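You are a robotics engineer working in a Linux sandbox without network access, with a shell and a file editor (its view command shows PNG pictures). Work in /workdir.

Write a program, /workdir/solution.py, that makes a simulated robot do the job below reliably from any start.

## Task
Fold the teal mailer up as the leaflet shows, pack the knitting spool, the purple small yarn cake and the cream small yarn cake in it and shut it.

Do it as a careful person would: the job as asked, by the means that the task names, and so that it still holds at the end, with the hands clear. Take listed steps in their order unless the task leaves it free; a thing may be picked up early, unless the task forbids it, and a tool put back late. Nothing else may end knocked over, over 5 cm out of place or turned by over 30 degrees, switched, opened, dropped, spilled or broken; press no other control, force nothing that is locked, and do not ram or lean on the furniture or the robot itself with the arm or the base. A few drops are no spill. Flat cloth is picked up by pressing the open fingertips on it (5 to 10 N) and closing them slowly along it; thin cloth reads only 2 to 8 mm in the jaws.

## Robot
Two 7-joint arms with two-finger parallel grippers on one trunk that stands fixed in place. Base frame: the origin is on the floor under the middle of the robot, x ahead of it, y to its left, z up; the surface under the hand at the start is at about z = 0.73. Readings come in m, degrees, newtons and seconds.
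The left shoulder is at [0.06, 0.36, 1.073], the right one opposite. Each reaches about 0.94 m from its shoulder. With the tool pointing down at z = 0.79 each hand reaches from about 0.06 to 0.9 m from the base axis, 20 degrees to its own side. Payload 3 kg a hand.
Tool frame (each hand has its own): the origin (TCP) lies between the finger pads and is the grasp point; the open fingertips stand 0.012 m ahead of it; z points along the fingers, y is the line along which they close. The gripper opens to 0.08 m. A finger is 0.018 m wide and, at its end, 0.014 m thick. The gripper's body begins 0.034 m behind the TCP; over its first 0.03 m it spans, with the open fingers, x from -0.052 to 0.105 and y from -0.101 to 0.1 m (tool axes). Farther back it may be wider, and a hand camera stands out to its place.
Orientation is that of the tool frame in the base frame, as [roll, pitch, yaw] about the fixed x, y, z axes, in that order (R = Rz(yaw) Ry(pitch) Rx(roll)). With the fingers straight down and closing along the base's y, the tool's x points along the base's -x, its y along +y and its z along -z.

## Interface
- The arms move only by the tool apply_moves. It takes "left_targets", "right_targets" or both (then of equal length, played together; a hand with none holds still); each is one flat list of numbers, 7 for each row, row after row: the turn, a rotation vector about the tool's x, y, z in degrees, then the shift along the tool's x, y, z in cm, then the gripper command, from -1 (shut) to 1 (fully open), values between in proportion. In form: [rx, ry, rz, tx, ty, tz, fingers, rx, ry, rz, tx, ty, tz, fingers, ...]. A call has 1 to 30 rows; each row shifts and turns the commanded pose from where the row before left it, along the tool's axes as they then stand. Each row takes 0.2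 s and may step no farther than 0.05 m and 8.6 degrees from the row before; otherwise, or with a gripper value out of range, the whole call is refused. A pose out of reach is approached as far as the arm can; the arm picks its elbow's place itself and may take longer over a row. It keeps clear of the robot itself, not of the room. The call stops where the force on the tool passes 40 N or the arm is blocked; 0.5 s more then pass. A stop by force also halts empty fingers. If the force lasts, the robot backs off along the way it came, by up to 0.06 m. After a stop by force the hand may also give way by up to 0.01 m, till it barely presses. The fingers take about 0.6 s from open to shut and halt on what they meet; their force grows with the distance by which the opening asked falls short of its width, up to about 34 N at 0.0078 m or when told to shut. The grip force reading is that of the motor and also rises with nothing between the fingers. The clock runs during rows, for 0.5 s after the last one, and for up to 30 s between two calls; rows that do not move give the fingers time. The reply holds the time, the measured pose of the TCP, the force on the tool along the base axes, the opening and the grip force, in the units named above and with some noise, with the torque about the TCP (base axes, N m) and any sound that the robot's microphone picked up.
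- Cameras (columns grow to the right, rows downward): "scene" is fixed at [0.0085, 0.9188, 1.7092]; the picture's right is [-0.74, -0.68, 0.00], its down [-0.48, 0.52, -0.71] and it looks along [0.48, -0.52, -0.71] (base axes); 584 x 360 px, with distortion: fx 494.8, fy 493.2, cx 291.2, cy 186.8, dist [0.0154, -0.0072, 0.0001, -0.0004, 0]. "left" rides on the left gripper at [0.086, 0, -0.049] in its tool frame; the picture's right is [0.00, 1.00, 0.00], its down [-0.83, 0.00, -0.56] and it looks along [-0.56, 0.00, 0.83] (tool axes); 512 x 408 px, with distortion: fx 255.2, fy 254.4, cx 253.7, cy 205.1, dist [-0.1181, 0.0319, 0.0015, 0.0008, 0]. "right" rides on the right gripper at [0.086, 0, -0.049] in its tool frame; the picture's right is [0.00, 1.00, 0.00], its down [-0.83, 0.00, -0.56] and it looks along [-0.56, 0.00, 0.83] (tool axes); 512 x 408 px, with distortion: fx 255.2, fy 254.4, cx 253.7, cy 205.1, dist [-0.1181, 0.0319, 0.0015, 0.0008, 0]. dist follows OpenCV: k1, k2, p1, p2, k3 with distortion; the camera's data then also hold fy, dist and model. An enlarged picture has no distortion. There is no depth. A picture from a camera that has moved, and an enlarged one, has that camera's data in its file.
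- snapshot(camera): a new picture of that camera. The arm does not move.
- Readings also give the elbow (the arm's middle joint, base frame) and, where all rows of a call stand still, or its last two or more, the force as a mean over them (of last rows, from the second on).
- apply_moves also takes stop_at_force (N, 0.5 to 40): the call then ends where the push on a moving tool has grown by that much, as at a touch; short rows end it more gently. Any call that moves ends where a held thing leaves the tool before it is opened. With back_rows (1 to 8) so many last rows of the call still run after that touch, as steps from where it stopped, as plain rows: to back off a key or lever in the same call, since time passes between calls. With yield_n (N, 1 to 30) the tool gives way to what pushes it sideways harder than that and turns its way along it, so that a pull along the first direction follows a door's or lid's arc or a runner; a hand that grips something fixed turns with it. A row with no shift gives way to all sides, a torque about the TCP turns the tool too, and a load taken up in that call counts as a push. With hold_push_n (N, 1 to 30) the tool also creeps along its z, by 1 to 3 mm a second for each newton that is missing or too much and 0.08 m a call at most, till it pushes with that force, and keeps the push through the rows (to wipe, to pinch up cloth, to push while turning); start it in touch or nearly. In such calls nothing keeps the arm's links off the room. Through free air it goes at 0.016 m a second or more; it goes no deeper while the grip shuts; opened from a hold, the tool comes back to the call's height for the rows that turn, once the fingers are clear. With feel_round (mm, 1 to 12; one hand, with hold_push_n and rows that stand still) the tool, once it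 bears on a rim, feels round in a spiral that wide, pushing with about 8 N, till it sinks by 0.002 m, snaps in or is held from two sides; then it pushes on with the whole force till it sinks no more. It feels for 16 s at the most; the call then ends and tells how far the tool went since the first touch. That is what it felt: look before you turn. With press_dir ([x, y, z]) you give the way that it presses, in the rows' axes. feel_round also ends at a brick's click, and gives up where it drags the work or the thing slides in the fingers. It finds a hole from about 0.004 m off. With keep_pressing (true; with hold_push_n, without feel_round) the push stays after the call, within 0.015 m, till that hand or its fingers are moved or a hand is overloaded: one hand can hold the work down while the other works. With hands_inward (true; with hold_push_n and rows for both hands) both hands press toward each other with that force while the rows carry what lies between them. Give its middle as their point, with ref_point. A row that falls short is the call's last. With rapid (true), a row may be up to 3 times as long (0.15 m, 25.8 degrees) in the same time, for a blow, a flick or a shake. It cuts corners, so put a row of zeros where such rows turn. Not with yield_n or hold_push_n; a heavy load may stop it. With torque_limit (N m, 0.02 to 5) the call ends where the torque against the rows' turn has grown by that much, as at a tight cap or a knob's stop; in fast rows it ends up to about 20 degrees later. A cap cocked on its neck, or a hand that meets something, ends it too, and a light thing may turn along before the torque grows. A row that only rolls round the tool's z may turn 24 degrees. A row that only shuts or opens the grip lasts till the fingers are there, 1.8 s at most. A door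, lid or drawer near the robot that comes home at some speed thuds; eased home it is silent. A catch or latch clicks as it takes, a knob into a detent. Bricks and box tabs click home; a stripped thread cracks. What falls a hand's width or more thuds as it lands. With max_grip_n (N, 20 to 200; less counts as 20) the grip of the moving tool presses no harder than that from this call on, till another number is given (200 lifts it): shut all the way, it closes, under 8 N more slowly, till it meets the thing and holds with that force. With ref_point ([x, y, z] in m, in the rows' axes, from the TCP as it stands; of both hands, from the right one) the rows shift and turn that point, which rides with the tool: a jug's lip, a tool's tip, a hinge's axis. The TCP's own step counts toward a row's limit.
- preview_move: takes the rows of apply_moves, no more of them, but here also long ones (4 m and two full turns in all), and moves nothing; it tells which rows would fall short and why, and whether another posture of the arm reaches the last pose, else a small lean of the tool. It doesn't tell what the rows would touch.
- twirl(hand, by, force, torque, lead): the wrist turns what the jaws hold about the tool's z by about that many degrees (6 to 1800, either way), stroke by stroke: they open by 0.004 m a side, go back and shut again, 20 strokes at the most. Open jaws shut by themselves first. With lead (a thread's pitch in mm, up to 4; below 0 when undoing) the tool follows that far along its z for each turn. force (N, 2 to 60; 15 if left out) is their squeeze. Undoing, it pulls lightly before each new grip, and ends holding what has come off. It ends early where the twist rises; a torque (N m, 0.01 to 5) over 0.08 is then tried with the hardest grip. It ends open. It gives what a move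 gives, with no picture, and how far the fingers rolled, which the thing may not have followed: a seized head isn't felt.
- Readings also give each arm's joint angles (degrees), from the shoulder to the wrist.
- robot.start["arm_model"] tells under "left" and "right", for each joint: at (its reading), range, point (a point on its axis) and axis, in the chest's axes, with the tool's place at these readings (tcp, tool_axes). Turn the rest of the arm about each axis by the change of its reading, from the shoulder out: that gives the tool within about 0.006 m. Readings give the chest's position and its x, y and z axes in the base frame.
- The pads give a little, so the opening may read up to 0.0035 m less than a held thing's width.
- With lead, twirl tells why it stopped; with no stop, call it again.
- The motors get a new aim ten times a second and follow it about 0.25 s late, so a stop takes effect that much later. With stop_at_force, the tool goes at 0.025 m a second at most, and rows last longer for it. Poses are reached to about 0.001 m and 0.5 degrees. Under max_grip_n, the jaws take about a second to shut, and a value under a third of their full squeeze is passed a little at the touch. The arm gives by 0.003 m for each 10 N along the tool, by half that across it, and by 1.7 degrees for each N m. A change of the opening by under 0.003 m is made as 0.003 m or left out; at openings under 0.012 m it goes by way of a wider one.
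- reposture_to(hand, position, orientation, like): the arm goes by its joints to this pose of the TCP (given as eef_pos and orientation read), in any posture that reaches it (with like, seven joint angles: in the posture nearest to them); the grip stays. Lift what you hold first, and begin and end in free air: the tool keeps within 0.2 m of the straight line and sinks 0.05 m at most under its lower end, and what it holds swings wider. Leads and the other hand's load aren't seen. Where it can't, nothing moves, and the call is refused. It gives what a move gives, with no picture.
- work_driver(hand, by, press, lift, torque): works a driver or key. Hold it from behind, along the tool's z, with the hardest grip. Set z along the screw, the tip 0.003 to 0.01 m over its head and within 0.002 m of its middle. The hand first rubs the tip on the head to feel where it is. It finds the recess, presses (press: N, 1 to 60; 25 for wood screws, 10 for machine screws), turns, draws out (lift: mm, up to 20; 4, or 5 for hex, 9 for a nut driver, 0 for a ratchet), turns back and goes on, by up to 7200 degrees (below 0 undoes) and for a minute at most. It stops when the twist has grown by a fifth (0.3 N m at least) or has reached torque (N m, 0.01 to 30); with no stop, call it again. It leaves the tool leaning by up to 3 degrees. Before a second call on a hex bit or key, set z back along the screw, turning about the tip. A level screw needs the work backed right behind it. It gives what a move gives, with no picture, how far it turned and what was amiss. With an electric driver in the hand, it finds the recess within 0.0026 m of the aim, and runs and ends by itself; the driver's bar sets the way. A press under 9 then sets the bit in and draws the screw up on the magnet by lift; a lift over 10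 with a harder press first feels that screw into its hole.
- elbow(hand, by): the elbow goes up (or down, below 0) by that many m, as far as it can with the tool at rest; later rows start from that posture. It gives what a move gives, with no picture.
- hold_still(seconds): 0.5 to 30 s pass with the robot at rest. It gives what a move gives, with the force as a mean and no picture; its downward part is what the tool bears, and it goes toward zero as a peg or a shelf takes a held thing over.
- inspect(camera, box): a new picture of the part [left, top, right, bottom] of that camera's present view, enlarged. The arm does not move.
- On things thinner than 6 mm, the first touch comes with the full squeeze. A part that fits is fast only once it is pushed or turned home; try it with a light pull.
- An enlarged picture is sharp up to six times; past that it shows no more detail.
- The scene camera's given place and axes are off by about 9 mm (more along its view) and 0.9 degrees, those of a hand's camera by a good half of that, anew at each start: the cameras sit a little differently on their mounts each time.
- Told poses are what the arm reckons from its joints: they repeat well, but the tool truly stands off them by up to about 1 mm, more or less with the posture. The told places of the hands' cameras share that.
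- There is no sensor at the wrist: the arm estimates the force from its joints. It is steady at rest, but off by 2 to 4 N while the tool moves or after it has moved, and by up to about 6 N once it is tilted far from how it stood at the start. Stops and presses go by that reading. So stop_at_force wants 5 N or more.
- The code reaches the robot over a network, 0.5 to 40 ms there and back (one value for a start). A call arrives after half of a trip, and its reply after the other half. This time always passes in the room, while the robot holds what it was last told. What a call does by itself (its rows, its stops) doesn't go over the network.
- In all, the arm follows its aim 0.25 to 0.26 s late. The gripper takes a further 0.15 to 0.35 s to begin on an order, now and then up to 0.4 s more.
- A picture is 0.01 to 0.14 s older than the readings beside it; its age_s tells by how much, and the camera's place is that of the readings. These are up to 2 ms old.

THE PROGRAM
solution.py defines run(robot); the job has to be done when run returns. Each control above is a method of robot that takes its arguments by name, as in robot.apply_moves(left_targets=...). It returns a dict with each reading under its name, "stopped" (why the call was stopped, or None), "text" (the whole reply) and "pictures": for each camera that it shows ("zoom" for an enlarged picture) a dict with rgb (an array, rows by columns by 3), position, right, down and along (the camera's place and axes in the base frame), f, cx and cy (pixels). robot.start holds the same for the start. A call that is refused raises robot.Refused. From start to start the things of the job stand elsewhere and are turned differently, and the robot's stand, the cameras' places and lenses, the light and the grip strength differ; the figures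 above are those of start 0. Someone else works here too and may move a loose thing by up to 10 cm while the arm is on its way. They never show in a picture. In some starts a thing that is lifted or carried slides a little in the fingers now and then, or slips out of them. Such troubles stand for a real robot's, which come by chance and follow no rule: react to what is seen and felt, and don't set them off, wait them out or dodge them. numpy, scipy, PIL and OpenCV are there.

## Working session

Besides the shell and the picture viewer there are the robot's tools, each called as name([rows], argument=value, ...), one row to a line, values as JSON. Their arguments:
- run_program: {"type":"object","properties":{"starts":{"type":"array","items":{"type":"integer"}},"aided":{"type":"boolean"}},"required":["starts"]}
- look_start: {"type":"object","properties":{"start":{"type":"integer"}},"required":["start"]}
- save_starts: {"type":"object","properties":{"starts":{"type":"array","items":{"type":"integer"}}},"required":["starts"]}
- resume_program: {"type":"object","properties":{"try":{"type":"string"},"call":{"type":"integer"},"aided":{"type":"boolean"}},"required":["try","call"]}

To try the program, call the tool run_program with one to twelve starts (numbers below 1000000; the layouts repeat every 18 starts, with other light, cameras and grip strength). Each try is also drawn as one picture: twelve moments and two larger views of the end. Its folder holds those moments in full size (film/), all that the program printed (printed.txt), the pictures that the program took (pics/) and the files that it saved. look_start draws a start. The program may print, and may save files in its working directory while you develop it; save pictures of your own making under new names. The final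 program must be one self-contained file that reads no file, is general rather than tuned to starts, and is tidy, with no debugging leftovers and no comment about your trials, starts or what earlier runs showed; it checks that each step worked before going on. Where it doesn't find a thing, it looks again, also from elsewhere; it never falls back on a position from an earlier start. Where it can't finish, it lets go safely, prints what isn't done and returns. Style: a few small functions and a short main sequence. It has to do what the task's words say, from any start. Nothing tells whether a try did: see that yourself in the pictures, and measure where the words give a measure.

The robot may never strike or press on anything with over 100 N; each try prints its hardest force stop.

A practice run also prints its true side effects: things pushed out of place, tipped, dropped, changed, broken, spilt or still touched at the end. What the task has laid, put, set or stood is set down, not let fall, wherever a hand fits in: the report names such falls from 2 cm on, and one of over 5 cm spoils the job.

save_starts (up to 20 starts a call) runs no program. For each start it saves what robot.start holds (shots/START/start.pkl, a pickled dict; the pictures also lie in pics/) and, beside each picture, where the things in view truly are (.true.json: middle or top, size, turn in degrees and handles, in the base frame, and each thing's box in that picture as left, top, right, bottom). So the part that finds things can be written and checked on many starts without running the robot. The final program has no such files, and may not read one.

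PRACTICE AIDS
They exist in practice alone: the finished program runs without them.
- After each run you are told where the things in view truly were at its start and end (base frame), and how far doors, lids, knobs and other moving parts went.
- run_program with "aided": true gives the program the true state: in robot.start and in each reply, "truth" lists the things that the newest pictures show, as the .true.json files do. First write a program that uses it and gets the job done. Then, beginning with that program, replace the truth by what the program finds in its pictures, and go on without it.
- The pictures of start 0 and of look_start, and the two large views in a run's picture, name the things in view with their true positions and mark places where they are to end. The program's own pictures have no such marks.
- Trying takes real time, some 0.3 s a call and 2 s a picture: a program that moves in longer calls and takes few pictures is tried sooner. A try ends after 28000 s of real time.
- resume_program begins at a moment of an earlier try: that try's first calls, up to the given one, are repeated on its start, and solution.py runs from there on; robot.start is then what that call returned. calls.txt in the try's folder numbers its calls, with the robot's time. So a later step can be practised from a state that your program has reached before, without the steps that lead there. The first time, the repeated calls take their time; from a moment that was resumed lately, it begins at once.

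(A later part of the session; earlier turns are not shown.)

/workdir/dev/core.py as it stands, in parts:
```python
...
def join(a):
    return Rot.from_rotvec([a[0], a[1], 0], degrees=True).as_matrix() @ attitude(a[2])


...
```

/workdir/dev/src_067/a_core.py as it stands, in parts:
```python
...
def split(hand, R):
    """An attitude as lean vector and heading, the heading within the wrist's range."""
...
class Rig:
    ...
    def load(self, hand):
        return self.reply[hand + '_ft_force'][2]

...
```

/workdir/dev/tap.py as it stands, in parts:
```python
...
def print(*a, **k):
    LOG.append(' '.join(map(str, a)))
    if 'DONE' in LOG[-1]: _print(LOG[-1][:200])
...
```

```bash
cd /workdir && sed -n 331,700p dev/src/c_ops.py; cat dev/extra.py; cat dev/mk.py; cat dev/tap.py
```

```text
class Thing:
    """What goes into the box: how it is found and held, where it is let go, and where it is then pushed."""

    def __init__(self, name, finder, width, hold, height, lean, spot, turn, end):
        self.name, self.finder, self.width, self.hold, self.height = name, finder, width, hold, height
        self.lean, self.spot, self.turn, self.end = lean, spot, turn, end

    def find(self, view, low, high):
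        """Its x and y and the way it points, if it shows between those two corners."""
        found = self.finder(view.above(low, np.int32(high - low), self.height + 5))
        return found and (low + found[0], found[1])


THINGS = (Thing('the knitting spool', find_spool, 34, 0, 16, 0, (38, 1), 0, 58),
          Thing('the purple yarn cake', find_purple, 54, 40, 26, 20, (-29, 23), 0, -48),
          Thing('the cream yarn cake', find_cream, 54, 40, 26, 20, (-5.5, -18), 12, -5.5))
SHOULDER = np.array([60, -360])


def seek(rig, thing, edge):
    """Find the thing on the table and look at it from close by; also gives where the other things are."""
    low, high = np.array([edge + 5, -470]), np.array([880, 40])
    for *target, turn in ((min(edge + 210, 690), -200, 0), (edge + 150, -340, 40), (edge + 150, -70, -40), (760, -220, 25)):
        rig.move(right=viewpoint(target, 180, 12, 370))
        view = rig.view('right')
        places = {t: t.find(view, low, high) for t in THINGS[THINGS.index(thing):]}
        found = places.pop(thing)
        for _ in range(3 if found else 0):
            rough = found[0]
            lean = np.interp(np.linalg.norm(rough - SHOULDER), (650, 910), (20, -15))
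            rig.move(right=viewpoint(rough, bearing(SHOULDER - rough) + turn, lean, 225 if rough[1] < -40 else 300))
            found = thing.find(rig.view('right'), np.maximum(rough - 140, low), np.minimum(rough + 140, high))
            if not found:
                break
            if np.linalg.norm(found[0] - rough) < 20:
                return *found, [p[0] for p in places.values() if p]
    raise Trouble(f'{thing.name} is not found')


def grasp_attitude(thing, middle, pointing, others):
    """An attitude within reach that keeps fingers and camera off the other things."""
    home, distance = bearing(SHOULDER - middle), np.linalg.norm(SHOULDER - middle)
    if pointing is not None:
        return attitude(home + (pointing - home + 90) % 180 - 90, np.clip((distance - 755) / 3.5, 0, 20), home)

    def room(heading):
        parts = [(middle + 42 * cs(heading + 90), 20), (middle - 42 * cs(heading + 90), 20), (middle + 120 * cs(heading), 35)]
        return min([28] + [np.linalg.norm(p - q) - size for p, size in parts for q in others])
    turns = (0, -25, 25, -50, 50, -75, 75) if distance > 520 else (75, -75, 100, -100, 50, -50)
    heading = max((home + turn for turn in turns), key=room)
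    return attitude(heading, thing.lean, heading)


def holding(rig, thing):
    return abs(rig.width('right') - (thing.hold or thing.width)) < 4 and rig.reply['right_grasp_force'] > 1.5


def set_down(rig, thing, way):
    """Lower the thing till it stands, and open the jaws."""
    p, R, _ = way
    try:
        rig.move(step=5, stop_at_force=10, right=(p, R, thing.hold))
    except Trouble:
        if rig.pose('right')[0][2] > p[2] + 14:
            raise
    rig.jaws('right', thing.width + 6)
    rig.lift('right', 62 - thing.height, step=20)


def pack(rig, box, thing, edge):
    """Take the thing, set it down in the box where the jaws have room, and push it on to its place."""
    rig.move(left=station(box, 'left', 0, 450))
    middle, pointing, others = seek(rig, thing, edge)
    R = grasp_attitude(thing, middle, pointing, others)
    grasp = np.append(middle, TABLE + thing.height) - TIP * R[:, 2]
    rig.move(right=[(grasp + [0, 0, z], R, thing.width + 16) for z in (90, 34)])
    rig.move(step=5, stop_at_force=10, right=(grasp, R, thing.width + 16))
    rig.jaws('right', thing.hold, 6)
    rig.lift('right', 75, step=25, loose=2)
    if not holding(rig, thing):
        raise Trouble(f'{thing.name} is not between the fingers')
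    heading = thing.turn - 90
    upright = attitude(heading, bearing((-R[2, 2], -R[2, 0])), heading)

    def way(u, z, width, v=thing.spot[1]):
        return box.at([u, v, z], upright, width)
    carried = [rig.aim['right']] + [way(u, 100, thing.hold, -15) for u in (220, thing.spot[0])] + [way(thing.spot[0], thing.height + 62, thing.hold)]
    try:
        rig.move(step=35, right=carried)
        set_down(rig, thing, way(thing.spot[0], thing.height - 1, 0))
    except Trouble:
        if holding(rig, thing):
            rig.move(step=35, right=carried[::-1])
            set_down(rig, thing, (grasp, R, 0))
        raise
    push = thing.end - thing.spot[0]
    if push:
        u, back = thing.spot[0] - np.sign(push) * (thing.width / 2 + FINGER), -8 * np.sign(push)
        rig.move(step=15, right=[way(u + back, 62, 0)] * 3 + [way(u + back, thing.height - 1, 0)])
        rig.move(step=5, right=[way(u + share * push, thing.height - 1, 0) for share in (1, 0.7)])
    rig.lift('right', 80)
    rig.move(right=way(120, 170, 80, -25))


def packed(box, thing, views):
    """Whether the thing shows at its place in the box."""
    goal = box.world([thing.end, thing.spot[1], 0])[:2]
    found = (thing.find(view, goal - 80, goal + 80) for view in views)
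    return any(f and np.linalg.norm(f[0] - goal) < 18 for f in found)


# ---------------------------------------------------------------- the lid

HINGE = np.array([0, 57, 56.3])   # the middle of the lid's crease


class LidFlap:
    """A wing (s = 1 or -1) or the tuck (s = 0) of the standing lid, and the hand that folds it."""

    def __init__(self, box, s):
        c, n = cs(box['back'] + box['lid'])
        along, self.normal, self.box, self.hand = np.array([0, c, n]), np.array([0, -n, c]), box, side_hand(s)
        if s:
            self.out, self.length, self.lead, self.angle = np.array([s, 0, 0]), 45.0, -7, box['wing', s]
            self.crease, self.give = HINGE + [s * 81.9, 0, 0] + 72 * along, 0
            c, n = cs(25)
            x, z = n * self.out - c * along, -c * self.out - n * along
        else:
            self.out, self.length, self.lead, self.angle = along, 48.8, 0, box['tuck']
            self.crease, self.give = HINGE + 109.7 * along, 0.75
            x, z = np.array([-1, 0, 0]), -along
        self.R = np.column_stack([x, np.cross(z, x), z])

    def point(self, out, ahead):
        return self.crease + out * self.out + ahead * self.normal

    def pinch(self, angle, reach, width, push=0.0):
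        """The jaws on the flap's two faces, `reach` from its crease; the lid gives, so that the arms stay apart."""
        spin = Rot.from_rotvec(np.cross(self.out, self.normal) * angle, degrees=True).as_matrix()
        back = rot('x', -self.give * max(angle - 22, 0))
        return self.box.at(HINGE + back @ (self.point(*(reach * cs(angle) - [push, 0])) - HINGE), back @ spin @ self.R, width)

    def edge(self, angle, push):
        """The end of the front finger on the flap's edge, and past a right angle its corner on the flap."""
        width, front = self.length - 4, np.sign(self.R[:, 1] @ self.normal)
        out, ahead = self.length * cs(angle) - [0, 9] if angle < 90 else (self.length - 9) * cs(angle)
        return self.box.at(self.point(out + SKIN * cs(angle)[1] - push, ahead), self.R, width, (self.lead, front * width / 2, TIP))

    def squeeze(self, depth, width):
        """The jaws over both the lid and the folded flap."""
        return self.box.at(self.point(-depth, width / 2 - SKIN), self.R, width, (self.lead, 0, TIP))


def crease(rig, flap, push, depth, width):
    """Bend the flap a little in the jaws, push it round by its edge and squeeze it toward the lid."""
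    def go(way, **options):
        rig.move(loose=4, **{flap.hand: way}, **options)
    start = max(flap.angle, 21)
    go(flap.pinch(0, 110, 40))
    if flap.angle < 12:
        go(flap.pinch(0, 20, 40), step=15)
        go([flap.pinch(0, 20, 0)] * 5)
        if abs(rig.width(flap.hand) - 3) > 1.6:
            raise Trouble('the flap is not between the fingers')
        go([flap.pinch(a, 20, 0, push) for a in range(0, 50, 7)])
        go([flap.pinch(a, 20, 0) for a in (42, 35, 28, 22)] + [flap.pinch(22, 20, 40)] * 4 + [flap.pinch(21, 65, 40)])
    go(flap.edge(start, -12), step=20)
    go([flap.edge(start, 0)] + [flap.edge(max(start, a), 1 + push) for a in range(21, 118, 6)], step=6)
    go([flap.squeeze(*k) for k in np.linspace((20, flap.length - 7), (depth, width), 6)] + [flap.squeeze(depth, width)] * 3)
    rig.wait(3)


def wing(rig, box, s):
    flap = LidFlap(box, s)
    rig.move(**{flap.hand: station(box, flap.hand, 0, 450)})
    hold_side(rig, box, -s)
    crease(rig, flap, 0, 30, 18)
    rig.move(step=15, loose=4, **{flap.hand: [flap.squeeze(30, 45)] * 3 + [flap.squeeze(depth, 55) for depth in (15, -15, -70)]})


def shut(rig, box):
    """Crease the tuck, swing the lid down and steer the tuck in behind the front wall, where its spring holds the lid."""
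    def on_lid(slope, width, press=0.0, reach=59.0):
        """The rear fingertip on the lid, which stands at `slope` from shut."""
        v, z = HINGE[1:] + reach * cs(180 - slope) + (SKIN - press) * cs(90 - slope)
        return box.at([0, v, z], attitude(180), width, (0, width / 2, TIP))

    def steer(slope, tuck, reach=59.0):
        """The jaws astride the lid's corner, the front finger holding the tuck at that angle."""
        c, n = cs(slope)
        return on_lid(slope, (109.7 - reach) * (c + n * np.tan(np.radians(slope + 90 - tuck))) + SKIN * (1 + n), 0, reach)

    def go(way, step):
        rig.move(step=step, loose=4, left=way)
    slope, away = 180 - box['back'] - box['lid'], station(box, 'right', 0, 450)
    if slope > 60:
        rig.move(left=station(box, 'left', 0, 450))
        hold_side(rig, box, 1)
        rig.move(step=4, right=[tipped(rig, box, 1, 8)] * 5 + [rig.aim['right']])   # rolls the spool clear of the wing
        crease(rig, LidFlap(box, 0), 1, 24, 22)
        let_go(rig, 15)
        rig.move(right=[box.at([190, -70, 130], attitude(-90, 25, -90), 40), away])
        go([steer(a, 142, np.interp(a, [62, 90], [59, 85])) for a in np.linspace(slope, 62, 8)], 6)
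        go([steer(*k) for k in np.linspace((57, 138), (36, 120), 5)], 6)
    else:   # the lid has sprung back part way
        rig.move(right=away, left=on_lid(slope, 80, -90))
        go([on_lid(a, 80) for a in (slope + 10, 33)] + [steer(33, a) for a in range(80, 113, 4)], 8)
    go([steer(*k) for k in ((33, 116), (28, 113))], 4)
    go([steer(*k) for k in ((23, 111), (19, 104), (15, 95))], 4)
    go([on_lid(a, 62) for a in (10, 5, 0)] + [on_lid(0, 62, 4)], 2)
    rig.wait(3)
    go([on_lid(a, 70) for a in (0, 6)], 2)
    go([on_lid(a, 80) for a in (12, 40)], 6)
    rig.lift('left', 70)


# ---------------------------------------------------------------- the job

def back_off(rig):
    """Open both hands and draw them back from whatever they touch, the holding hand last."""
    hands, rig.holder = sorted(HANDS, key=lambda hand: hand == rig.holder), None
    for hand in hands:
        p, R, width = rig.aim[hand]
        if p[2] < TABLE + 230:
            with suppress(Trouble):
                rig.jaws(hand, min(max(width, rig.width(hand)) + 20, 80))
            with suppress(Trouble):
                rig.move(step=15, loose=3, **{hand: (p - 60 * R[:, 2], R, rig.aim[hand][2])})


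def attempt(rig, box, place, action, expected, check=None):
    """Act and look, till the angles in `expected`, given as name: (value, tolerance), are seen."""
    why = 'it did not stay as it should'
    for _ in range(6):
        try:
            if place:
                bring(rig, box, place)
            action()
            box.update({name: value for name, (value, _) in expected.items()})
            let_go(rig)
        except Trouble as trouble:
            why = trouble
            back_off(rig)
        views = look(rig, box, *expected)
        if all(abs(box[name] - value) < most for name, (value, most) in expected.items()) and (not check or check(views)):
            return
    raise Trouble(why)


def steps(rig, box, edge):
    """The job's steps: a name, the place where both hands reach the work, the action, and what is to be seen then."""
    def both(part, *angle):
        return {(part, s): angle for s in (1, -1)}
    place = (min(edge + 110, 595), 178, -50)
    yield 'the front wall', place, lambda: front_wall(rig, box), {'front': (83, 14), **both('front ear', -6, 25)}
    yield "the lid's crease", place, lambda: prise_lid(rig, box), {'lid': (14, 8)}
    yield 'raising the lid', place, lambda: raise_lid(rig, box), {'back': (40, 16), 'lid': (28, 16)}
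    yield 'the back wall', place, lambda: back_wall(rig, box), {'back': (82, 12), 'lid': (-13, 11), 'front': (80, 20), **both('back ear', -6, 25)}
    place = (max(edge + 70, 585), 260, -90)
    for s in (-1, 1):
        yield f'the {side_hand(s)} ears', place, lambda: ears(rig, box, s), {(ear, s): (90, 25) for ear in ('front ear', 'back ear')}
    for s in (1, -1):
        home = rig.clicks + 2
        yield f'the {side_hand(s)} wall', place, lambda: side_wall(rig, box, s, home), {('outer', s): (89.6, 8)}, lambda _: rig.clicks >= home
    place = (place[0], 170, -78)
    for thing in THINGS:
        yield f'packing {thing.name}', place, lambda: pack(rig, box, thing, edge), {}, lambda views: packed(box, thing, views)
    for s in (1, -1):
        yield f'the {side_hand(s)} wing', place, lambda: wing(rig, box, s), {('wing', s): (92, 20)}
    yield 'shutting the lid', None, lambda: shut(rig, box), {'lid': (91, 40), 'tuck': (96, 130)}, lambda _: box['lid'] > 85


def run(robot):
    rig, name = Rig(robot), 'finding the mailer'
    try:
        box, edge = survey(rig)
        for name, *step in steps(rig, box, edge):
            attempt(rig, box, *step)
        print('The mailer is folded, packed and shut.')
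    except Trouble as why:
        print(f'Not done, from this step on: {name} ({why}).')
        back_off(rig)

def state(rig, box, tag):
    DEV['T'] = {}; rig.robot.snapshot(camera='left'); T = DEV['T']; m = T.get('teal mailer'); g = lambda k: T.get('teal mailer ' + k, {}).get('now')
    p, R = rig.pose('left')
    print(f"  {tag} tip{box.local(p + TIP * R[:, 2])[1:]} w{rig.width('left'):.0f} F{rig.load('left'):.0f} box{box.local(1000 * np.array(m['centre'])) if m else None} tilt{m and m.get('tilt')} lid {g('lid')} tuck {g('tuck flap')}")

_mv = Rig.move
def mv(rig, *a, **k):
    import sys
    _mv(rig, *a, **k)
    if sys._getframe(1).f_code.co_name == 'go' and sys._getframe(2).f_code.co_name == 'shut': state(rig, DEV['box'], 'go')
Rig.move = mv
_attempt = attempt
def attempt(rig, box, place, action, expected, check=None):
    n = [0]
    def act():
        n[0] += 1
        if n[0] > 2: raise SystemExit
        action()
    try: _attempt(rig, box, place, act, expected, check)
    except SystemExit: raise Trouble('twice')
"""mk.py [final] | [run_folder step_name] [until=name]"""
import sys,pickle,os,py_compile
os.chdir('/workdir'); a=sys.argv[1:]
src=''.join(open(f'dev/src/{f}.py').read() for f in('a_core','b_see','c_ops'))
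if a!=['final']:
    until=[x[6:] for x in a if x.startswith('until=')]; a=[x for x in a if not x.startswith('until=')]; res=None
    if a:
        st=[s for s in pickle.load(open(f'runs/{a[0]}/rec.pkl','rb'))['states'] if a[1] in s['name']][0]; st['name']=st['name'].replace("the lid's wings",'the right wing'); res=pickle.dumps(st).hex(); print('resume',a[0],'call',st['call'],st['name'])
    src+=open('dev/tap.py').read()+f'RESUME = {res!r}\nUNTIL = {(until or [None])[0]!r}\n'
    if os.path.exists('dev/extra.py'): src+=open('dev/extra.py').read()
open('solution.py','w').write(src); py_compile.compile('solution.py',doraise=True)


# ======== development wrapper
import pickle, time
np.set_printoptions(precision=1, suppress=True, linewidth=200)
REC = dict(pics=[], looks=[], states=[], calls=[]); DEV = dict(calls=0, step='survey', T={}, items=[])
TN = {'front': 'front wall', 'back': 'back wall', 'lid': 'lid', 'tuck': 'tuck flap'}
for _s in (1, -1):
    for _k, _n in (('front ear', 'front ear'), ('back ear', 'back ear'), ('outer', 'outer wall'), ('ridge', 'wall top'), ('inner', 'inner wall'), ('wing', 'lid wing')):
        TN[_k, _s] = side_hand(_s) + ' ' + _n
_print = print; LOG = []
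def print(*a, **k):
    LOG.append(' '.join(map(str, a)))
    if 'DONE' in LOG[-1]: _print(LOG[-1][:200])
def short(k): return k if isinstance(k, str) else 'LR'[k[1] > 0] + ''.join(w[0] for w in k[0].split())
class Tap:
    def __init__(s, r): s.r, s.start, s.Refused = r, r.start, r.Refused
    def __getattr__(s, k):
        f = getattr(s.r, k)
        def call(**a):
            r = f(**a); DEV['calls'] += 1; DEV['clock'] = r.get('clock', DEV.get('clock'))
            if k == 'snapshot':
                t = r.get('truth') or []; t = t['things'] if isinstance(t, dict) else t
                REC['pics'].append(dict(hand=a['camera'], step=DEV['step'], pic=r['pictures'][a['camera']], truth=t, call=DEV['calls']))
                DEV['T'].update({e['name']: e for e in t})
                DEV['items'] += [e for e in t if 'cake' in e['name'] or 'spool' in e['name']]
            else:
                DEV['T'] = {}; DEV['items'] = []
                for line in r['text'].split('\n'):
                    if line.startswith('heard') or 'out of reach' in line: print('    ~', DEV['calls'], line[:150])
                if r.get('stopped'): print('    !', DEV['calls'], r['stopped'][:110])
            return r
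        return call
def true_box(T):
    m = T.get('teal mailer')
    if not m: return None
    b = Mailer(x=1000 * m['centre'][0], y=1000 * m['centre'][1], yaw=m['yaw'])
    for s in (1, -1):
        ax = T.get('teal mailer ' + TN['outer', s], {}).get('axis')
        if ax and abs(np.hypot(*ax[:2]) - 1) < 0.01:
            d = (bearing(ax) + 90 * s - b['yaw'] + 180) % 360 - 180
            if abs(d) < 0.8: b['yaw'] += d; break
    b.update({k: T['teal mailer ' + n]['now'] for k, n in TN.items() if 'teal mailer ' + n in T})
    return b
def tell(tag, box, angles=()):
    t = true_box(DEV['T']); out = f"  {tag} c{DEV['calls']} t{DEV.get('clock') or 0:.0f} q{DEV['q']:.2f} at {box['x']:.0f},{box['y']:.0f},{box['yaw']:.1f}"
    if t:
        out += f" err {t.local(box.world([0, 0, 0]))[:2]} {(box['yaw'] - t['yaw'] + 180) % 360 - 180:.1f} "
        out += ' '.join(f"{short(k)}={box[k]:.0f}/{t.get(k, np.nan):.0f}" for k in PANELS if k in angles or (k != 'base' and abs(t.get(k, box[k]) - box[k]) > 6))
        inside = {tuple(t.local(1000 * np.array(e['centre'])).round().astype(int).tolist()) + (round(e['yaw'] - t['yaw']) % 180 if 'spool' in e['name'] else 'c', e['tilt']) for e in DEV['items']}
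        out += ''.join(f' {i}' for i in inside if abs(i[0]) < 100 and abs(i[1]) < 70)
    else: out += ' ' + ' '.join(f'{short(k)}={box[k]:.0f}' for k in angles)
    print(out)
_refine, _look, _seek, _survey, _holding, _packed = refine, look, seek, survey, holding, packed
def refine(*a, **k):
    r = _refine(*a, **k); DEV['q'] = r[1]
    if r[1] < 0.7: print(f'    low match {r[1]:.2f}')
    return r
def look(rig, box, *angles):
    n = len(REC['pics']); REC['looks'].append(dict(before=dict(box), angles=angles, first=n, step=DEV['step'], mounts=rig.mounts))
    v = _look(rig, box, *angles); REC['looks'][-1].update(after=dict(box), last=len(REC['pics'])); tell('look', box, angles); return v
def survey(rig):
    box, edge = _survey(rig); tell(f'survey edge {edge}', box); print('   mounts', *rig.mounts.values()); return box, edge
def seek(rig, thing, edge):
    r = _seek(rig, thing, edge)
    if DEV['items']:
        e = min(DEV['items'], key=lambda e: np.linalg.norm(1000 * np.array(e['centre'][:2]) - r[0]))
        print('  seek', r[0], 'err', r[0] - 1000 * np.array(e['centre'][:2]), r[1] and round((r[1] - e['yaw'] + 90) % 360 - 90), 'z', e['centre'][2], 'tilt', e['tilt'])
    else: print('  seek', r[0], r[1])
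    return r
def holding(rig, thing):
    print(f"  holding {rig.width('right'):.1f} {rig.reply['right_grasp_force']}"); return _holding(rig, thing)
def packed(box, thing, views):
    goal = box.world([thing.end, thing.spot[1], 0])[:2]
    print('  packed?', *[f and box.local(np.append(f[0], 0))[:2] for f in (thing.find(v, goal - 80, goal + 80) for v in views)])
    return _packed(box, thing, views)
_back_off = back_off
def back_off(rig):
    import sys
    print('    back off:', str(sys.exc_info()[1])[:90]); _back_off(rig)
_move = Rig.move
def move(rig, *a, **k):
    import sys
    f = sys._getframe(1)
    while f.f_code.co_name in ('lift', 'jaws', 'move', 'go'): f = f.f_back
    try: return _move(rig, *a, **k)
    finally:
        REC['calls'].append(dict(call=DEV['calls'], t=DEV.get('clock'), by=f.f_code.co_name, hands=[h for h in HANDS if h in k], box=dict(DEV.get('box') or {}), aim=dict(rig.aim),
                                 reply={k: v for k, v in rig.reply.items() if k.startswith(HANDS)}))
Rig.move = move
def run(robot):
    rig, name = Rig(Tap(robot)), 'survey'
    try:
        if RESUME:
            st = pickle.loads(bytes.fromhex(RESUME)); box, edge = Mailer(st['box']), st['edge']; rig.mounts = st['mounts']; DEV['calls'] = st['call']
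        else: box, edge = survey(rig)
        skip = bool(RESUME); DEV['box'] = box
        for name, *step in steps(rig, box, edge):
            if skip:
                if name != st['name']: continue
                skip, rig.holder, rig.aim = False, st['holder'], st['aim']
            DEV['step'] = name; print(name)
            REC['states'].append(dict(name=name, box=dict(box), edge=edge, mounts=rig.mounts, holder=rig.holder, aim=dict(rig.aim), call=DEV['calls']))
            attempt(rig, box, *step)
            if name == UNTIL: return
        print('DONE')
    except Trouble as why:
        print(f'NOT DONE: {name} ({why})'); back_off(rig)
    finally:
        pickle.dump(REC, open('rec.pkl', 'wb')); open('log.txt', 'w').write('\n'.join(LOG) + '\n')
```

```bash
cd /workdir && ls runs | tail -15; cat runs/078*/log.txt; ls runs/078*; cat dev/rename.py; ls runs/078*/film
```

```text
064_start24
065_start24
066_start24
067_start24
068_start33
069_start33
070_start31
071_start33
072_start31
073_start33
074_start33
075_start33
076_start33
077_start33
078_start33
shutting the lid
    ! 424 stopped in row 7 (left hand): the held thing left the tool; the commanded pose is now the measured one
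  go tip[ 14.3 110.5] w34 F4 box[0.1 4.5 1. ] tilt0 lid 27.2 tuck 140.3
  go tip[-12.4  92.6] w45 F4 box[-0.1 -1.6  1. ] tilt0 lid 49.3 tuck 126.0
  go tip[-18.1  85.9] w49 F4 box[-0.1 -1.6  1. ] tilt0 lid 57.0 tuck 119.6
  go tip[-26.   73.8] w53 F5 box[-0.1 -1.6  1. ] tilt0 lid 71.0 tuck 107.8
  go tip[-32.   55.1] w62 F6 box[-0.5 -3.5  1. ] tilt0 lid 91.2 tuck 88.4
  go tip[-36.6  62.4] w70 F-1 box[-0.3 -2.6  1. ] tilt0 lid 85.1 tuck 94.1
  go tip[-27.1  94.3] w80 F-2 box[-0.3 -2.6  1. ] tilt0 lid 85.1 tuck 94.1
  look c452 t702 q0.83 at 582,170,-78.6 err [ 0.  -1.6] -0.1 lid=86/85 tuck=96/94 Rr=90/79 Ri=90/100 (-6, -20, 22, 'c', 0) (59, -4, 20, 88, 0) (-50, 21, 22, 'c', 0)
DONE
calls.txt
film
film.png
log.txt
pics
printed.txt
rec.pkl
solution.py
import pickle,re,sys
s=open('/workdir/solution.py').read()
m=re.search(r"RESUME = '([0-9a-f]+)'",s); st=pickle.loads(bytes.fromhex(m[1])); st['name']=sys.argv[1]
open('/workdir/solution.py','w').write(s.replace(m[1],pickle.dumps(st).hex()))
00_635s.png
01_635s.png
02_635s.png
03_670s.png
04_670s.png
05_670s.png
06_670s.png
07_670s.png
08_670s.png
09_702s.png
10_702s.png
11_702s.png
```

View /workdir/start0/pics/000_scene.png

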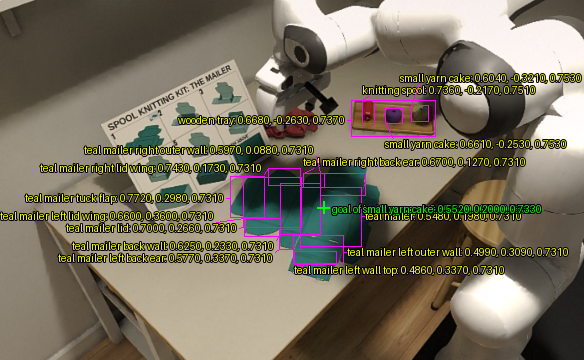

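View /workdir/runs/078_start33/film.png

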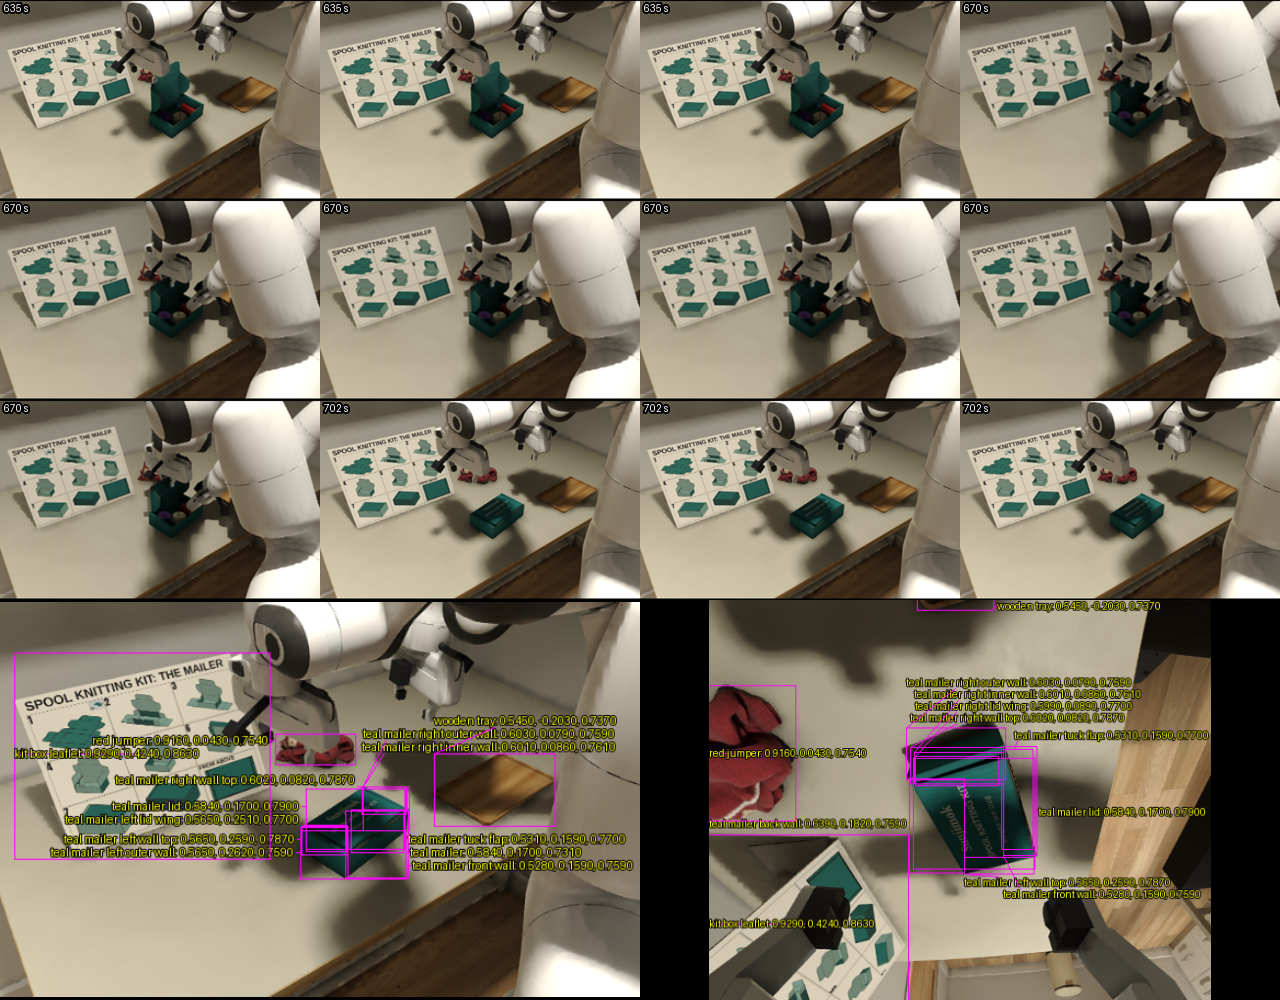

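```bash
cd /workdir && for r in 069 071 073 074 075 076 077; do echo == $r; cat runs/${r}_*/log.txt | cut -c1-200; done; ls v | head -80
```

```text
== 069
== 071
== 073
the right wing
    low match 0.67
    low match 0.66
  look c386 t591 q0.66 at 583,170,-78.1 err [-0.6 -1.7] -0.2 Rr=90/82 Ri=90/97 Rw=79/81 (-45, 22, 22, 'c', 0) (59, -3, 20, 88, 0) (-5, -19, 22, 'c', 0)
the left wing
  look c410 t633 q0.73 at 584,171,-78.6 err [-0.2 -1.3] -0.2 Rr=90/80 Ri=90/99 Lw=89/89 (60, -3, 20, 88, 0) (-44, 22, 22, 'c', 0) (-5, -18, 22, 'c', 0)
shutting the lid
    ! 431 stopped in row 13 (left hand): the force on the tool passed its limit at 46 N (the readings are from after the
    back off: stopped in row 13 (left hand): the force on the tool passed its limit at 46 N (the reading
    low match 0.46
    low match 0.27
  look c443 t693 q0.77 at 580,188,-68.8 err [0.3 0.7] 0.8 lid=13/11 tuck=125/104 (59, -9, 20, 90, 0) (-58, -27, 22, 'c', 0) (-4, -28, 22, 'c', 0)
    ! 460 stopped in row 13 (left hand): the force on the tool passed its limit at 45 N (the readings are from after the
    back off: stopped in row 13 (left hand): the force on the tool passed its limit at 45 N (the reading
  look c467 t742 q0.72 at 576,189,-69.1 err [-0.4  0.7] -0.8 lid=13/10 tuck=103/104 (-3, -28, 22, 'c', 0) (-57, -27, 22, 'c', 0) (59, -8, 20, 90, 0)
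NOT DONE: shutting the lid (twice)
    back off: twice
== 074
the right wing
  look c386 t591 q0.76 at 584,170,-78.2 err [-0.4 -0.9] -0.8 Rr=90/82 Ri=90/97 Rw=88/87 (59, -3, 20, 87, 0) (-45, 23, 22, 'c', 0) (-5, -18, 22, 'c', 0)
the left wing
  look c410 t635 q0.74 at 587,170,-78.7 err [-0.5 -1.4] -0.2 Rr=90/80 Ri=90/99 Lw=88/88 (59, -4, 20, 88, 0) (-45, 23, 22, 'c', 0) (-5, -19, 22, 'c', 0)
the tuck
    ! 424 stopped in row 8 (left hand): the held thing left the tool; the commanded pose is now the measured one
  look c436 t683 q0.78 at 587,171,-78.7 err [-1.2 -0.5] -0.3 tuck=76/78 Rr=90/78 Ri=90/101 (59, -4, 20, 87, 0) (-6, -18, 22, 'c', 0) (-45, 24, 22, 'c', 0)
shutting the lid
    ! 439 stopped in row 8 (left hand): the force on the tool passed its limit at 44 N (the readings are from after the 
    back off: stopped in row 8 (left hand): the force on the tool passed its limit at 44 N (the readings
  look c446 t699 q0.73 at 570,166,-78.4 err [-0.3 -0.8] -0.5 lid=15/13 tuck=76/78 Rr=90/78 Ri=90/101 (61, -2, 20, 88, 0) (-45, 23, 22, 'c', 0) (-5, -22, 22, 'c', 0)
    ! 449 stopped in row 8 (left hand): the force on the tool passed its limit at 42 N (the readings are from after the 
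    back off: stopped in row 8 (left hand): the force on the tool passed its limit at 42 N (the readings
  look c456 t715 q0.73 at 553,161,-77.5 err [-0.8 -0.7] -0.9 lid=16/14 tuck=75/78 Rr=90/78 Ri=90/101 (-48, 25, 22, 'c', 0) (-6, -21, 22, 'c', 0) (62, 1, 20, 88, 0)
NOT DONE: shutting the lid (twice)
    back off: twice
== 075
shutting the lid
    ! 439 stopped in row 4 (left hand): the held thing left the tool; the commanded pose is now the measured one
    ! 442 stopped in row 8 (left hand): the force on the tool passed its limit at 42 N (the readings are from after the 
    back off: stopped in row 8 (left hand): the force on the tool passed its limit at 42 N (the readings
  look c449 t708 q0.73 at 570,162,-78.4 err [ 1.1 -0.6] 0.1 lid=23/20 tuck=75/78 Rr=90/78 Ri=90/101 (-49, 22, 22, 'c', 0) (-5, -19, 22, 'c', 0) (65, -3, 20, 87, 0)
    ! 454 stopped in row 5 (left hand): the force on the tool passed its limit at 41 N (the readings are from after the 
    back off: stopped in row 5 (left hand): the force on the tool passed its limit at 41 N (the readings
    low match 0.69
    low match 0.43
  look c461 t732 q0.43 at 552,156,-78.7 err [ 0.6 -0.3] -0.8 lid=23/21 tuck=76/78 Rr=90/78 Ri=90/101 (-51, 20, 22, 'c', 0) (-6, -23, 22, 'c', 0) (66, -5, 20, 89, 0)
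NOT DONE: shutting the lid (twice)
    back off: twice
== 076
shutting the lid
  in tip[ 41.8 132.3] w37 F-2 box[ 2.6 -8.   2. ] tilt0 lid -7.3 tuck 85.9
    ! 440 stopped in row 2 (left hand): the held thing left the tool; the commanded pose is now the measured one
  91 tip[ 41.3 120.5] w36 F1 box[ 2.6 -8.   1. ] tilt0 lid -7.3 tuck 95.4
  82 tip[ 31.8 118.1] w36 F1 box[ 2.6 -8.   1. ] tilt0 lid 1.6 tuck 96.4
  73 tip[ 22.9 114.8] w36 F6 box[ 2.6 -8.   1. ] tilt0 lid 10.1 tuck 97.0
  64 tip[ 13.2 109.5] w36 F9 box[ 2.6 -8.   2. ] tilt0 lid 19.9 tuck 96.5
  54 tip[  5.4 101.8] w37 F8 box[ 3.2 -5.   1. ] tilt0 lid 30.7 tuck 94.8
  45 tip[-0.9 92.4] w37 F7 box[ 2.8 -1.9  1. ] tilt0 lid 41.2 tuck 93.5
  36 tip[-4.8 82.3] w38 F6 box[2.2 0.3 1. ] tilt0 lid 50.9 tuck 92.2
  lean 46 tip[-6.6 84.6] w40 F8 box[ 3.  -0.9  1. ] tilt0 lid 47.3 tuck 89.8
  lean 39 tip[-8.1 86. ] w44 F7 box[3.2 0.1 1. ] tilt0 lid 45.6 tuck 84.1
  lean 31 tip[-9.  90.4] w47 F12 box[ 3.  -0.9  1. ] tilt0 lid 41.8 tuck 80.3
  lean 23 tip[-10.5  94.4] w50 F15 box[ 2.8 -1.9  1. ] tilt0 lid 39.2 tuck 74.6
  lean 15 tip[-11.7  98.7] w54 F16 box[ 3.6 -3.1  1. ] tilt0 lid 36.4 tuck 69.1
  lean 8 tip[-11.6 103.2] w56 F19 box[ 3.6 -3.1  1. ] tilt0 lid 33.6 tuck 63.6
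  lean 0 tip[-12.3 108.1] w60 F24 box[ 3.6 -3.1  1. ] tilt0 lid 31.9 tuck 55.7
NOT DONE: shutting the lid (end)
== 077
shutting the lid
    ! 424 stopped in row 7 (left hand): the held thing left the tool; the commanded pose is now the measured one
  go tip[-18.5  97.1] w25 F2 box[-0.7  5.7  1. ] tilt0 lid 53.7 tuck 133.7
  go tip[-16.7  98.6] w36 F2 box[-0.7 15.9  1. ] tilt0 lid 58.3 tuck 83.3
  go tip[-24.6  72.7] w53 F2 box[-2.1 14.1  1. ] tilt0 lid 75.6 tuck 80.8
  go tip[-31.2  59.4] w62 F16 box[-1.7 11.   1. ] tilt0 lid 85.8 tuck 55.1
  go tip[-35.5  63.3] w71 F0 box[-1.5 12.   1. ] tilt0 lid 83.5 tuck 65.1
  go tip[-26.   94.1] w80 F-2 box[-1.9 10.   1. ] tilt0 lid 54.1 tuck 66.8
  look c450 t703 q0.83 at 594,173,-78.9 err [ 0.8 -2.2] -0.4 lid=54/52 tuck=68/67 Rr=90/79 Ri=90/101 (64, -5, 20, 89, 0) (-47, 23, 22, 'c', 0) (-5, -21, 22, 'c', 0)
  go tip[-17.4  98.7] w36 F-1 box[-0.6 13.4  1. ] tilt0 lid 58.5 tuck 86.5
  go tip[-25.8  73.2] w55 F0 box[-1.4 14.6  1. ] tilt0 lid 75.9 tuck 80.7
  go tip[-31.8  60.1] w62 F14 box[-1.8 12.6  1. ] tilt0 lid 85.7 tuck 56.7
  go tip[-36.3  63.6] w71 F-0 box[-2.  11.7  1. ] tilt0 lid 83.2 tuck 65.1
  go tip[-26.8  94.6] w80 F-2 box[-2.4  9.7  1. ] tilt0 lid 54.0 tuck 66.2
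  look c468 t729 q0.83 at 601,176,-78.5 err [ 0.5 -2.3] -0.0 lid=56/54 tuck=68/66 Rr=90/78 Ri=90/101 (-48, 23, 22, 'c', 0) (-4, -22, 22, 'c', 0) (64, -5, 20, 90, 0)
NOT DONE: shutting the lid (twice)
    back off: twice
a.png
blank.png
grip.png
hands.png
layouts.png
leaflet.png
o1.png
over.png
s0.png
scenes0.png
scenes1.pngcat: 'runs/069_*/log.txt': No such file or directory
cat: 'runs/071_*/log.txt': No such file or directory
```

View /workdir/v/leaflet.png

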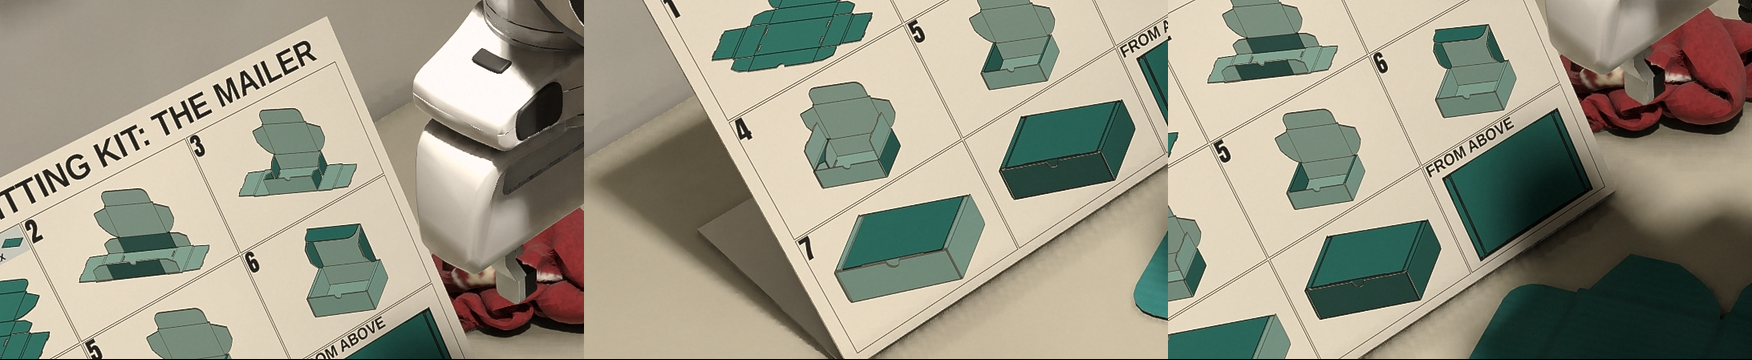

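```bash
cd /workdir && python - <<'E'
import json,glob
f=sorted(glob.glob('shots/0/pics/*scene*.true.json'))
print(f)
t=json.load(open(f[0])); t=t['things'] if isinstance(t,dict) else t
for e in t: print({k:v for k,v in e.items() if k!='box'})
E
```

```text
['shots/0/pics/000_scene.true.json']
{'name': 'teal mailer', 'centre': [0.548, 0.198, 0.731], 'size': [0.186, 0.113, 0.003], 'yaw': -66.0, 'tilt': 0, 'foot_top_z': [0.73, 0.733]}
{'name': 'knitting spool', 'centre': [0.736, -0.217, 0.751], 'size': [0.092, 0.034, 0.034], 'yaw': 124.0, 'tilt': 0, 'foot_top_z': [0.734, 0.768]}
{'name': 'teal mailer inside', 'top': [0.552, 0.2, 0.733], 'size': [0.142, 0.086], 'yaw': -66.0}
{'name': 'small yarn cake', 'centre': [0.661, -0.253, 0.753], 'size': [0.054, 0.054, 0.038], 'yaw': -56.0, 'tilt': 0, 'foot_top_z': [0.734, 0.772]}
{'name': 'small yarn cake', 'centre': [0.604, -0.321, 0.753], 'size': [0.054, 0.054, 0.038], 'yaw': -16.0, 'tilt': 0, 'foot_top_z': [0.734, 0.772]}
{'name': 'wooden tray', 'centre': [0.668, -0.263, 0.737], 'size': [0.15, 0.26, 0.014], 'yaw': 124.0, 'tilt': 0, 'foot_top_z': [0.73, 0.744]}
{'name': 'teal mailer back wall', 'centre': [0.625, 0.233, 0.731], 'moves': 'turns', 'axis': [0.4, -0.91, 0.0], 'pivot': [0.6, 0.221, 0.731], 'now': -0.0, 'shut_open': [90.0, 0.0]}
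{'name': 'teal mailer lid', 'centre': [0.7, 0.266, 0.731], 'moves': 'turns', 'axis': [0.4, -0.91, 0.0], 'pivot': [0.65, 0.244, 0.731], 'now': -0.0, 'shut_open': [90.0, 0.0]}
{'name': 'teal mailer left back ear', 'centre': [0.577, 0.337, 0.731], 'handles': [[0.566, 0.353, 0.731]], 'moves': 'turns', 'axis': [0.91, 0.4, 0.0], 'pivot': [0.589, 0.315, 0.731], 'now': 0.0, 'shut_open': [90.0, 0.0]}
{'name': 'teal mailer left lid wing', 'centre': [0.66, 0.36, 0.731], 'handles': [[0.664, 0.381, 0.731]], 'moves': 'turns', 'axis': [0.91, 0.4, 0.0], 'pivot': [0.665, 0.34, 0.731], 'now': 0.0, 'shut_open': [90.0, 0.0]}
{'name': 'teal mailer left outer wall', 'centre': [0.499, 0.309, 0.731], 'moves': 'turns', 'axis': [0.91, 0.4, 0.0], 'pivot': [0.51, 0.284, 0.731], 'now': -0.0, 'shut_open': [90.0, 0.0]}
{'name': 'teal mailer right back ear', 'centre': [0.67, 0.127, 0.731], 'handles': [[0.674, 0.107, 0.731]], 'moves': 'turns', 'axis': [-0.91, -0.4, 0.0], 'pivot': [0.662, 0.151, 0.731], 'now': 0.0, 'shut_open': [90.0, 0.0]}
{'name': 'teal mailer right lid wing', 'centre': [0.743, 0.173, 0.731], 'handles': [[0.761, 0.161, 0.731]], 'moves': 'turns', 'axis': [-0.91, -0.4, 0.0], 'pivot': [0.732, 0.19, 0.731], 'now': 0.0, 'shut_open': [90.0, 0.0]}
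{'name': 'teal mailer left wall top', 'centre': [0.486, 0.337, 0.731], 'moves': 'turns', 'axis': [0.91, 0.4, 0.0], 'pivot': [0.488, 0.334, 0.731], 'now': 0.0, 'shut_open': [90.0, 0.0]}
{'name': 'teal mailer tuck flap', 'centre': [0.772, 0.298, 0.731], 'handles': [[0.787, 0.304, 0.731]], 'moves': 'turns', 'axis': [0.4, -0.91, 0.0], 'pivot': [0.75, 0.288, 0.731], 'now': -0.0, 'shut_open': [90.0, 0.0]}
{'name': 'teal mailer right outer wall', 'centre': [0.597, 0.088, 0.731], 'moves': 'turns', 'axis': [-0.91, -0.4, 0.0], 'pivot': [0.586, 0.113, 0.731], 'now': -0.0, 'shut_open': [90.0, 0.0]}
```

```bash
cd /workdir && python - <<'E'
import pickle,glob,os
for d in sorted(glob.glob('runs/0[5-7]*')):
    f=d+'/rec.pkl'
    if not os.path.exists(f): continue
    try: R=pickle.load(open(f,'rb'))
    except Exception as e: print(d,'x',e); continue
    out=[];last=None;cur={}
    for p in R['pics']:
        T={e['name']:e for e in p['truth']}
        g=lambda n:T.get('teal mailer '+n,{}).get('now')
        if g('right wall top') is not None or g('left wall top') is not None:
            c=cur.setdefault(p['step'],{})
            for k,n in(('R','right wall top'),('L','left wall top')):
                if g(n) is not None: c[k]=g(n)
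    s=' | '.join(f"{k.split()[-1][:5]} {v.get('R',0):.0f},{v.get('L',0):.0f}" for k,v in cur.items() if v.get('R',0)>30)
    if s: print(d[5:],s)
E
```

```text
057_start0 wall 87,0 | wall 87,91 | spool 87,91 | cake 87,91 | cake 87,91
058_start19 wall 90,0 | wall 90,81 | spool 90,81 | cake 90,81 | cake 90,81 | wings 90,81 | lid 89,81
058_start20 wall 90,0 | wall 89,91 | spool 89,91 | cake 89,91 | cake 89,91 | wings 89,91
058_start28 wall 89,0 | wall 89,84 | spool 89,84 | cake 89,84 | cake 89,84 | wings 89,84
059_start19 wing 90,82 | wing 89,82 | lid 88,82
060_start20 wall 90,91 | spool 88,91 | cake 88,91 | cake 88,91 | wing 88,93 | wing 87,93 | lid 85,93
061_start21 wall 88,0 | wall 88,90 | spool 86,90 | cake 86,90 | cake 86,90 | wing 86,90 | wing 84,90 | lid 83,90
061_start24 wall 88,0 | wall 88,91 | spool 86,91 | cake 86,91 | cake 86,91 | wing 86,90 | wing 85,90 | lid 83,90
061_start25 wall 88,0 | wall 88,90 | spool 85,90 | cake 85,90 | cake 85,90 | wing 85,90 | wing 84,90 | lid 82,90
061_start31 wall 88,0 | wall 88,85 | spool 87,85 | cake 87,85 | cake 87,85 | wing 87,84 | wing 85,84 | lid 84,84
061_start33 wall 88,0 | wall 88,91 | spool 86,91 | cake 86,91 | cake 86,91 | wing 86,90 | wing 85,90 | lid 82,90
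061_start35 wall 86,0 | wall 86,91 | spool 85,91 | cake 85,91 | cake 85,91 | wing 85,90 | wing 83,90 | lid 81,90
062_start24 wall 69,0
063_start24 wall 41,0
064_start24 wall 40,0
065_start24 wall 40,0
066_start24 wall 88,0 | wall 88,55
067_start24 wall 88,0 | wall 88,88
068_start33 wall 84,0 | wall 84,89 | spool 82,89 | cake 82,89 | cake 82,89 | wing 82,89 | wing 80,89 | lid 79,89
073_start33 wing 82,89 | wing 80,89 | lid 95,89
074_start33 wing 82,89 | wing 80,89 | tuck 78,89 | lid 78,89
075_start33 lid 78,89
076_start33 lid 78,89
077_start33 lid 78,89
078_start33 lid 79,89
```

```bash
cd /workdir && cat runs/068_start33/log.txt | cut -c1-170; cat dev/calls.py
```

```text
the left ears
  look c167 t243 q0.82 at 585,259,-89.8 err [-0.2 -0.1] 0.2 front=86/nan lid=-13/-6
  look c188 t285 q0.89 at 586,257,-89.6 err [-0.5  0.6] -0.2 Lfe=90/84 Lbe=80/82
the right ears
  look c209 t324 q0.94 at 586,258,-89.5 err [-0.9  0.1] -0.1 Rfe=90/84 Rbe=87/80 Lfe=90/84
the right wall
    ~ 233 heard: click, click
  look c245 t377 q0.91 at 587,259,-89.5 err [-1.1 -0. ] -0.1 Ro=88/90 Lfe=90/84
the left wall
    ~ 264 heard: click, click
  look c281 t430 q0.90 at 588,258,-89.9 err [-0.4  1.1] -0.5 Lo=89/90
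packing the knitting spool
  look c298 t452 q0.83 at 584,170,-78.3 err [-0.4  0.2] -0.4 front=93/nan Rr=90/82 Ri=90/97
  seek [ 556.7 -284.1] err [ 3.7 -0.1] 0 z 0.751 tilt 0
  holding 33.2 30.1
  look c320 t485 q0.81 at 584,169,-77.9 err [ 0.7 -1. ] -0.0 Rr=90/82 Ri=90/97 (56, -4, 20, 88, 0)
  packed? [56.1 -7. ] [48.4 -2.5]
packing the purple yarn cake
  seek [ 557 -202] err [ 0. -1.] None z 0.753 tilt 0
  holding 40.9 5.6
  look c342 t519 q0.81 at 584,169,-77.8 err [ 0.3 -0.9] 0.1 Rr=90/82 Ri=90/97 (56, -4, 20, 88, 0) (-44, 23, 22, 'c', 0)
  packed? [-45.1  22.4] [-47.   22.8]
packing the cream yarn cake
  seek [ 525 -117] err [-1.  2.] None z 0.753 tilt 0
  holding 41.1 5.7
  look c362 t547 q0.86 at 584,169,-77.9 err [ 0.4 -0.8] 0.0 Rr=90/82 Ri=90/97 (60, -4, 20, 88, 0) (-44, 23, 22, 'c', 0) (-5, -19, 22, 'c', 0)
  packed? [ -5.9 -20. ] [-12.6 -17.5]
the right wing
  look c386 t591 q0.74 at 584,170,-78.2 err [ 0.1 -1.1] -0.3 Rr=90/82 Ri=90/97 Rw=90/89 (59, -2, 20, 88, 0) (-45, 23, 22, 'c', 0) (-5, -18, 22, 'c', 0)
the left wing
  look c410 t632 q0.75 at 584,170,-78.5 err [-0.9 -1.7] -0.6 Rr=90/80 Ri=90/99 Lw=90/88 (58, -4, 20, 88, 0) (-45, 23, 22, 'c', 0) (-5, -19, 22, 'c', 0)
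shutting the lid
  look c444 t700 q0.73 at 581,170,-78.6 err [ 0.2 -2.2] -0.1 lid=57/55 tuck=105/103 Rr=90/79 Ri=90/100 (-48, 22, 22, 'c', 0) (59, 1, 20, 88, 0) (-6, -19, 22, 'c', 0)
  look c458 t727 q0.71 at 578,170,-78.2 err [ 0.6 -2.1] -0.2 lid=59/56 tuck=103/103 Rr=90/79 Ri=90/100 (-7, -18, 22, 'c', 0) (61, 2, 20, 89, 0) (-50, 22, 22, 'c', 0)
  look c472 t753 q0.80 at 579,171,-77.7 err [ 0.9 -2.4] -0.3 lid=59/57 tuck=105/103 Rr=90/79 Ri=90/100 (-6, -18, 22, 'c', 0) (-49, 22, 22, 'c', 0) (63, 2, 20, 88, 0)
  look c486 t777 q0.77 at 579,171,-77.3 err [ 0.9 -2.3] -0.0 lid=60/57 tuck=104/103 Rr=90/79 Ri=90/100 (64, 3, 20, 90, 0) (-5, -17, 22, 'c', 0) (-50, 23, 22, 'c', 0)
  look c500 t802 q0.85 at 578,171,-77.1 err [ 0.3 -1.6] -0.4 lid=59/57 tuck=103/103 Rr=90/79 Ri=90/100 (64, 3, 20, 90, 0) (-51, 24, 22, 'c', 0) (-5, -16, 22, 'c', 0)
  look c514 t829 q0.79 at 578,171,-76.4 err [ 1.3 -1.5] -0.3 lid=60/57 tuck=103/103 Rr=90/79 Ri=90/100 (65, 4, 20, 90, 0) (-51, 24, 22, 'c', 0) (-4, -17, 22, 'c', 0)
NOT DONE: shutting the lid (it did not stay as it should)
    back off: it did not stay as it should
import sys,pickle
for f in('a_core',): exec(open(f'/workdir/dev/src/{f}.py').read())
np.set_printoptions(precision=1, suppress=True, linewidth=200)
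import glob
R=pickle.load(open(glob.glob(f'/workdir/runs/{sys.argv[1]}*/rec.pkl')[0],'rb')); a,b=int(sys.argv[2]),int(sys.argv[3]); both=len(sys.argv)>4 and sys.argv[4]
for c in R['calls']:
    if a<=c['call']<=b and c['box']:
        B=Mailer(c['box']); M=rot('z',B['yaw']); r=c['reply']; out=f"{c['call']} {c['by'][:9]}"
        for h in (HANDS if both=='b' else c['hands']):
            p=1000*np.array(r[h+'_eef_pos']); Q=rot('xyz',r[h+'_orientation'])
            out+=f" |{h[0]} tip{B.local(p+TIP*Q[:,2])} e{(p-c['aim'][h][0])@M} F{np.array(r[h+'_ft_force'])@M} w{1000*r[h+'_gripper_width']:.1f}"
            if both=='j': out+=f" {np.round(r[h+'_joint angles']).astype(int)}"
        print(re.sub(r'\[ +','[',re.sub(' +',' ',out)))
```

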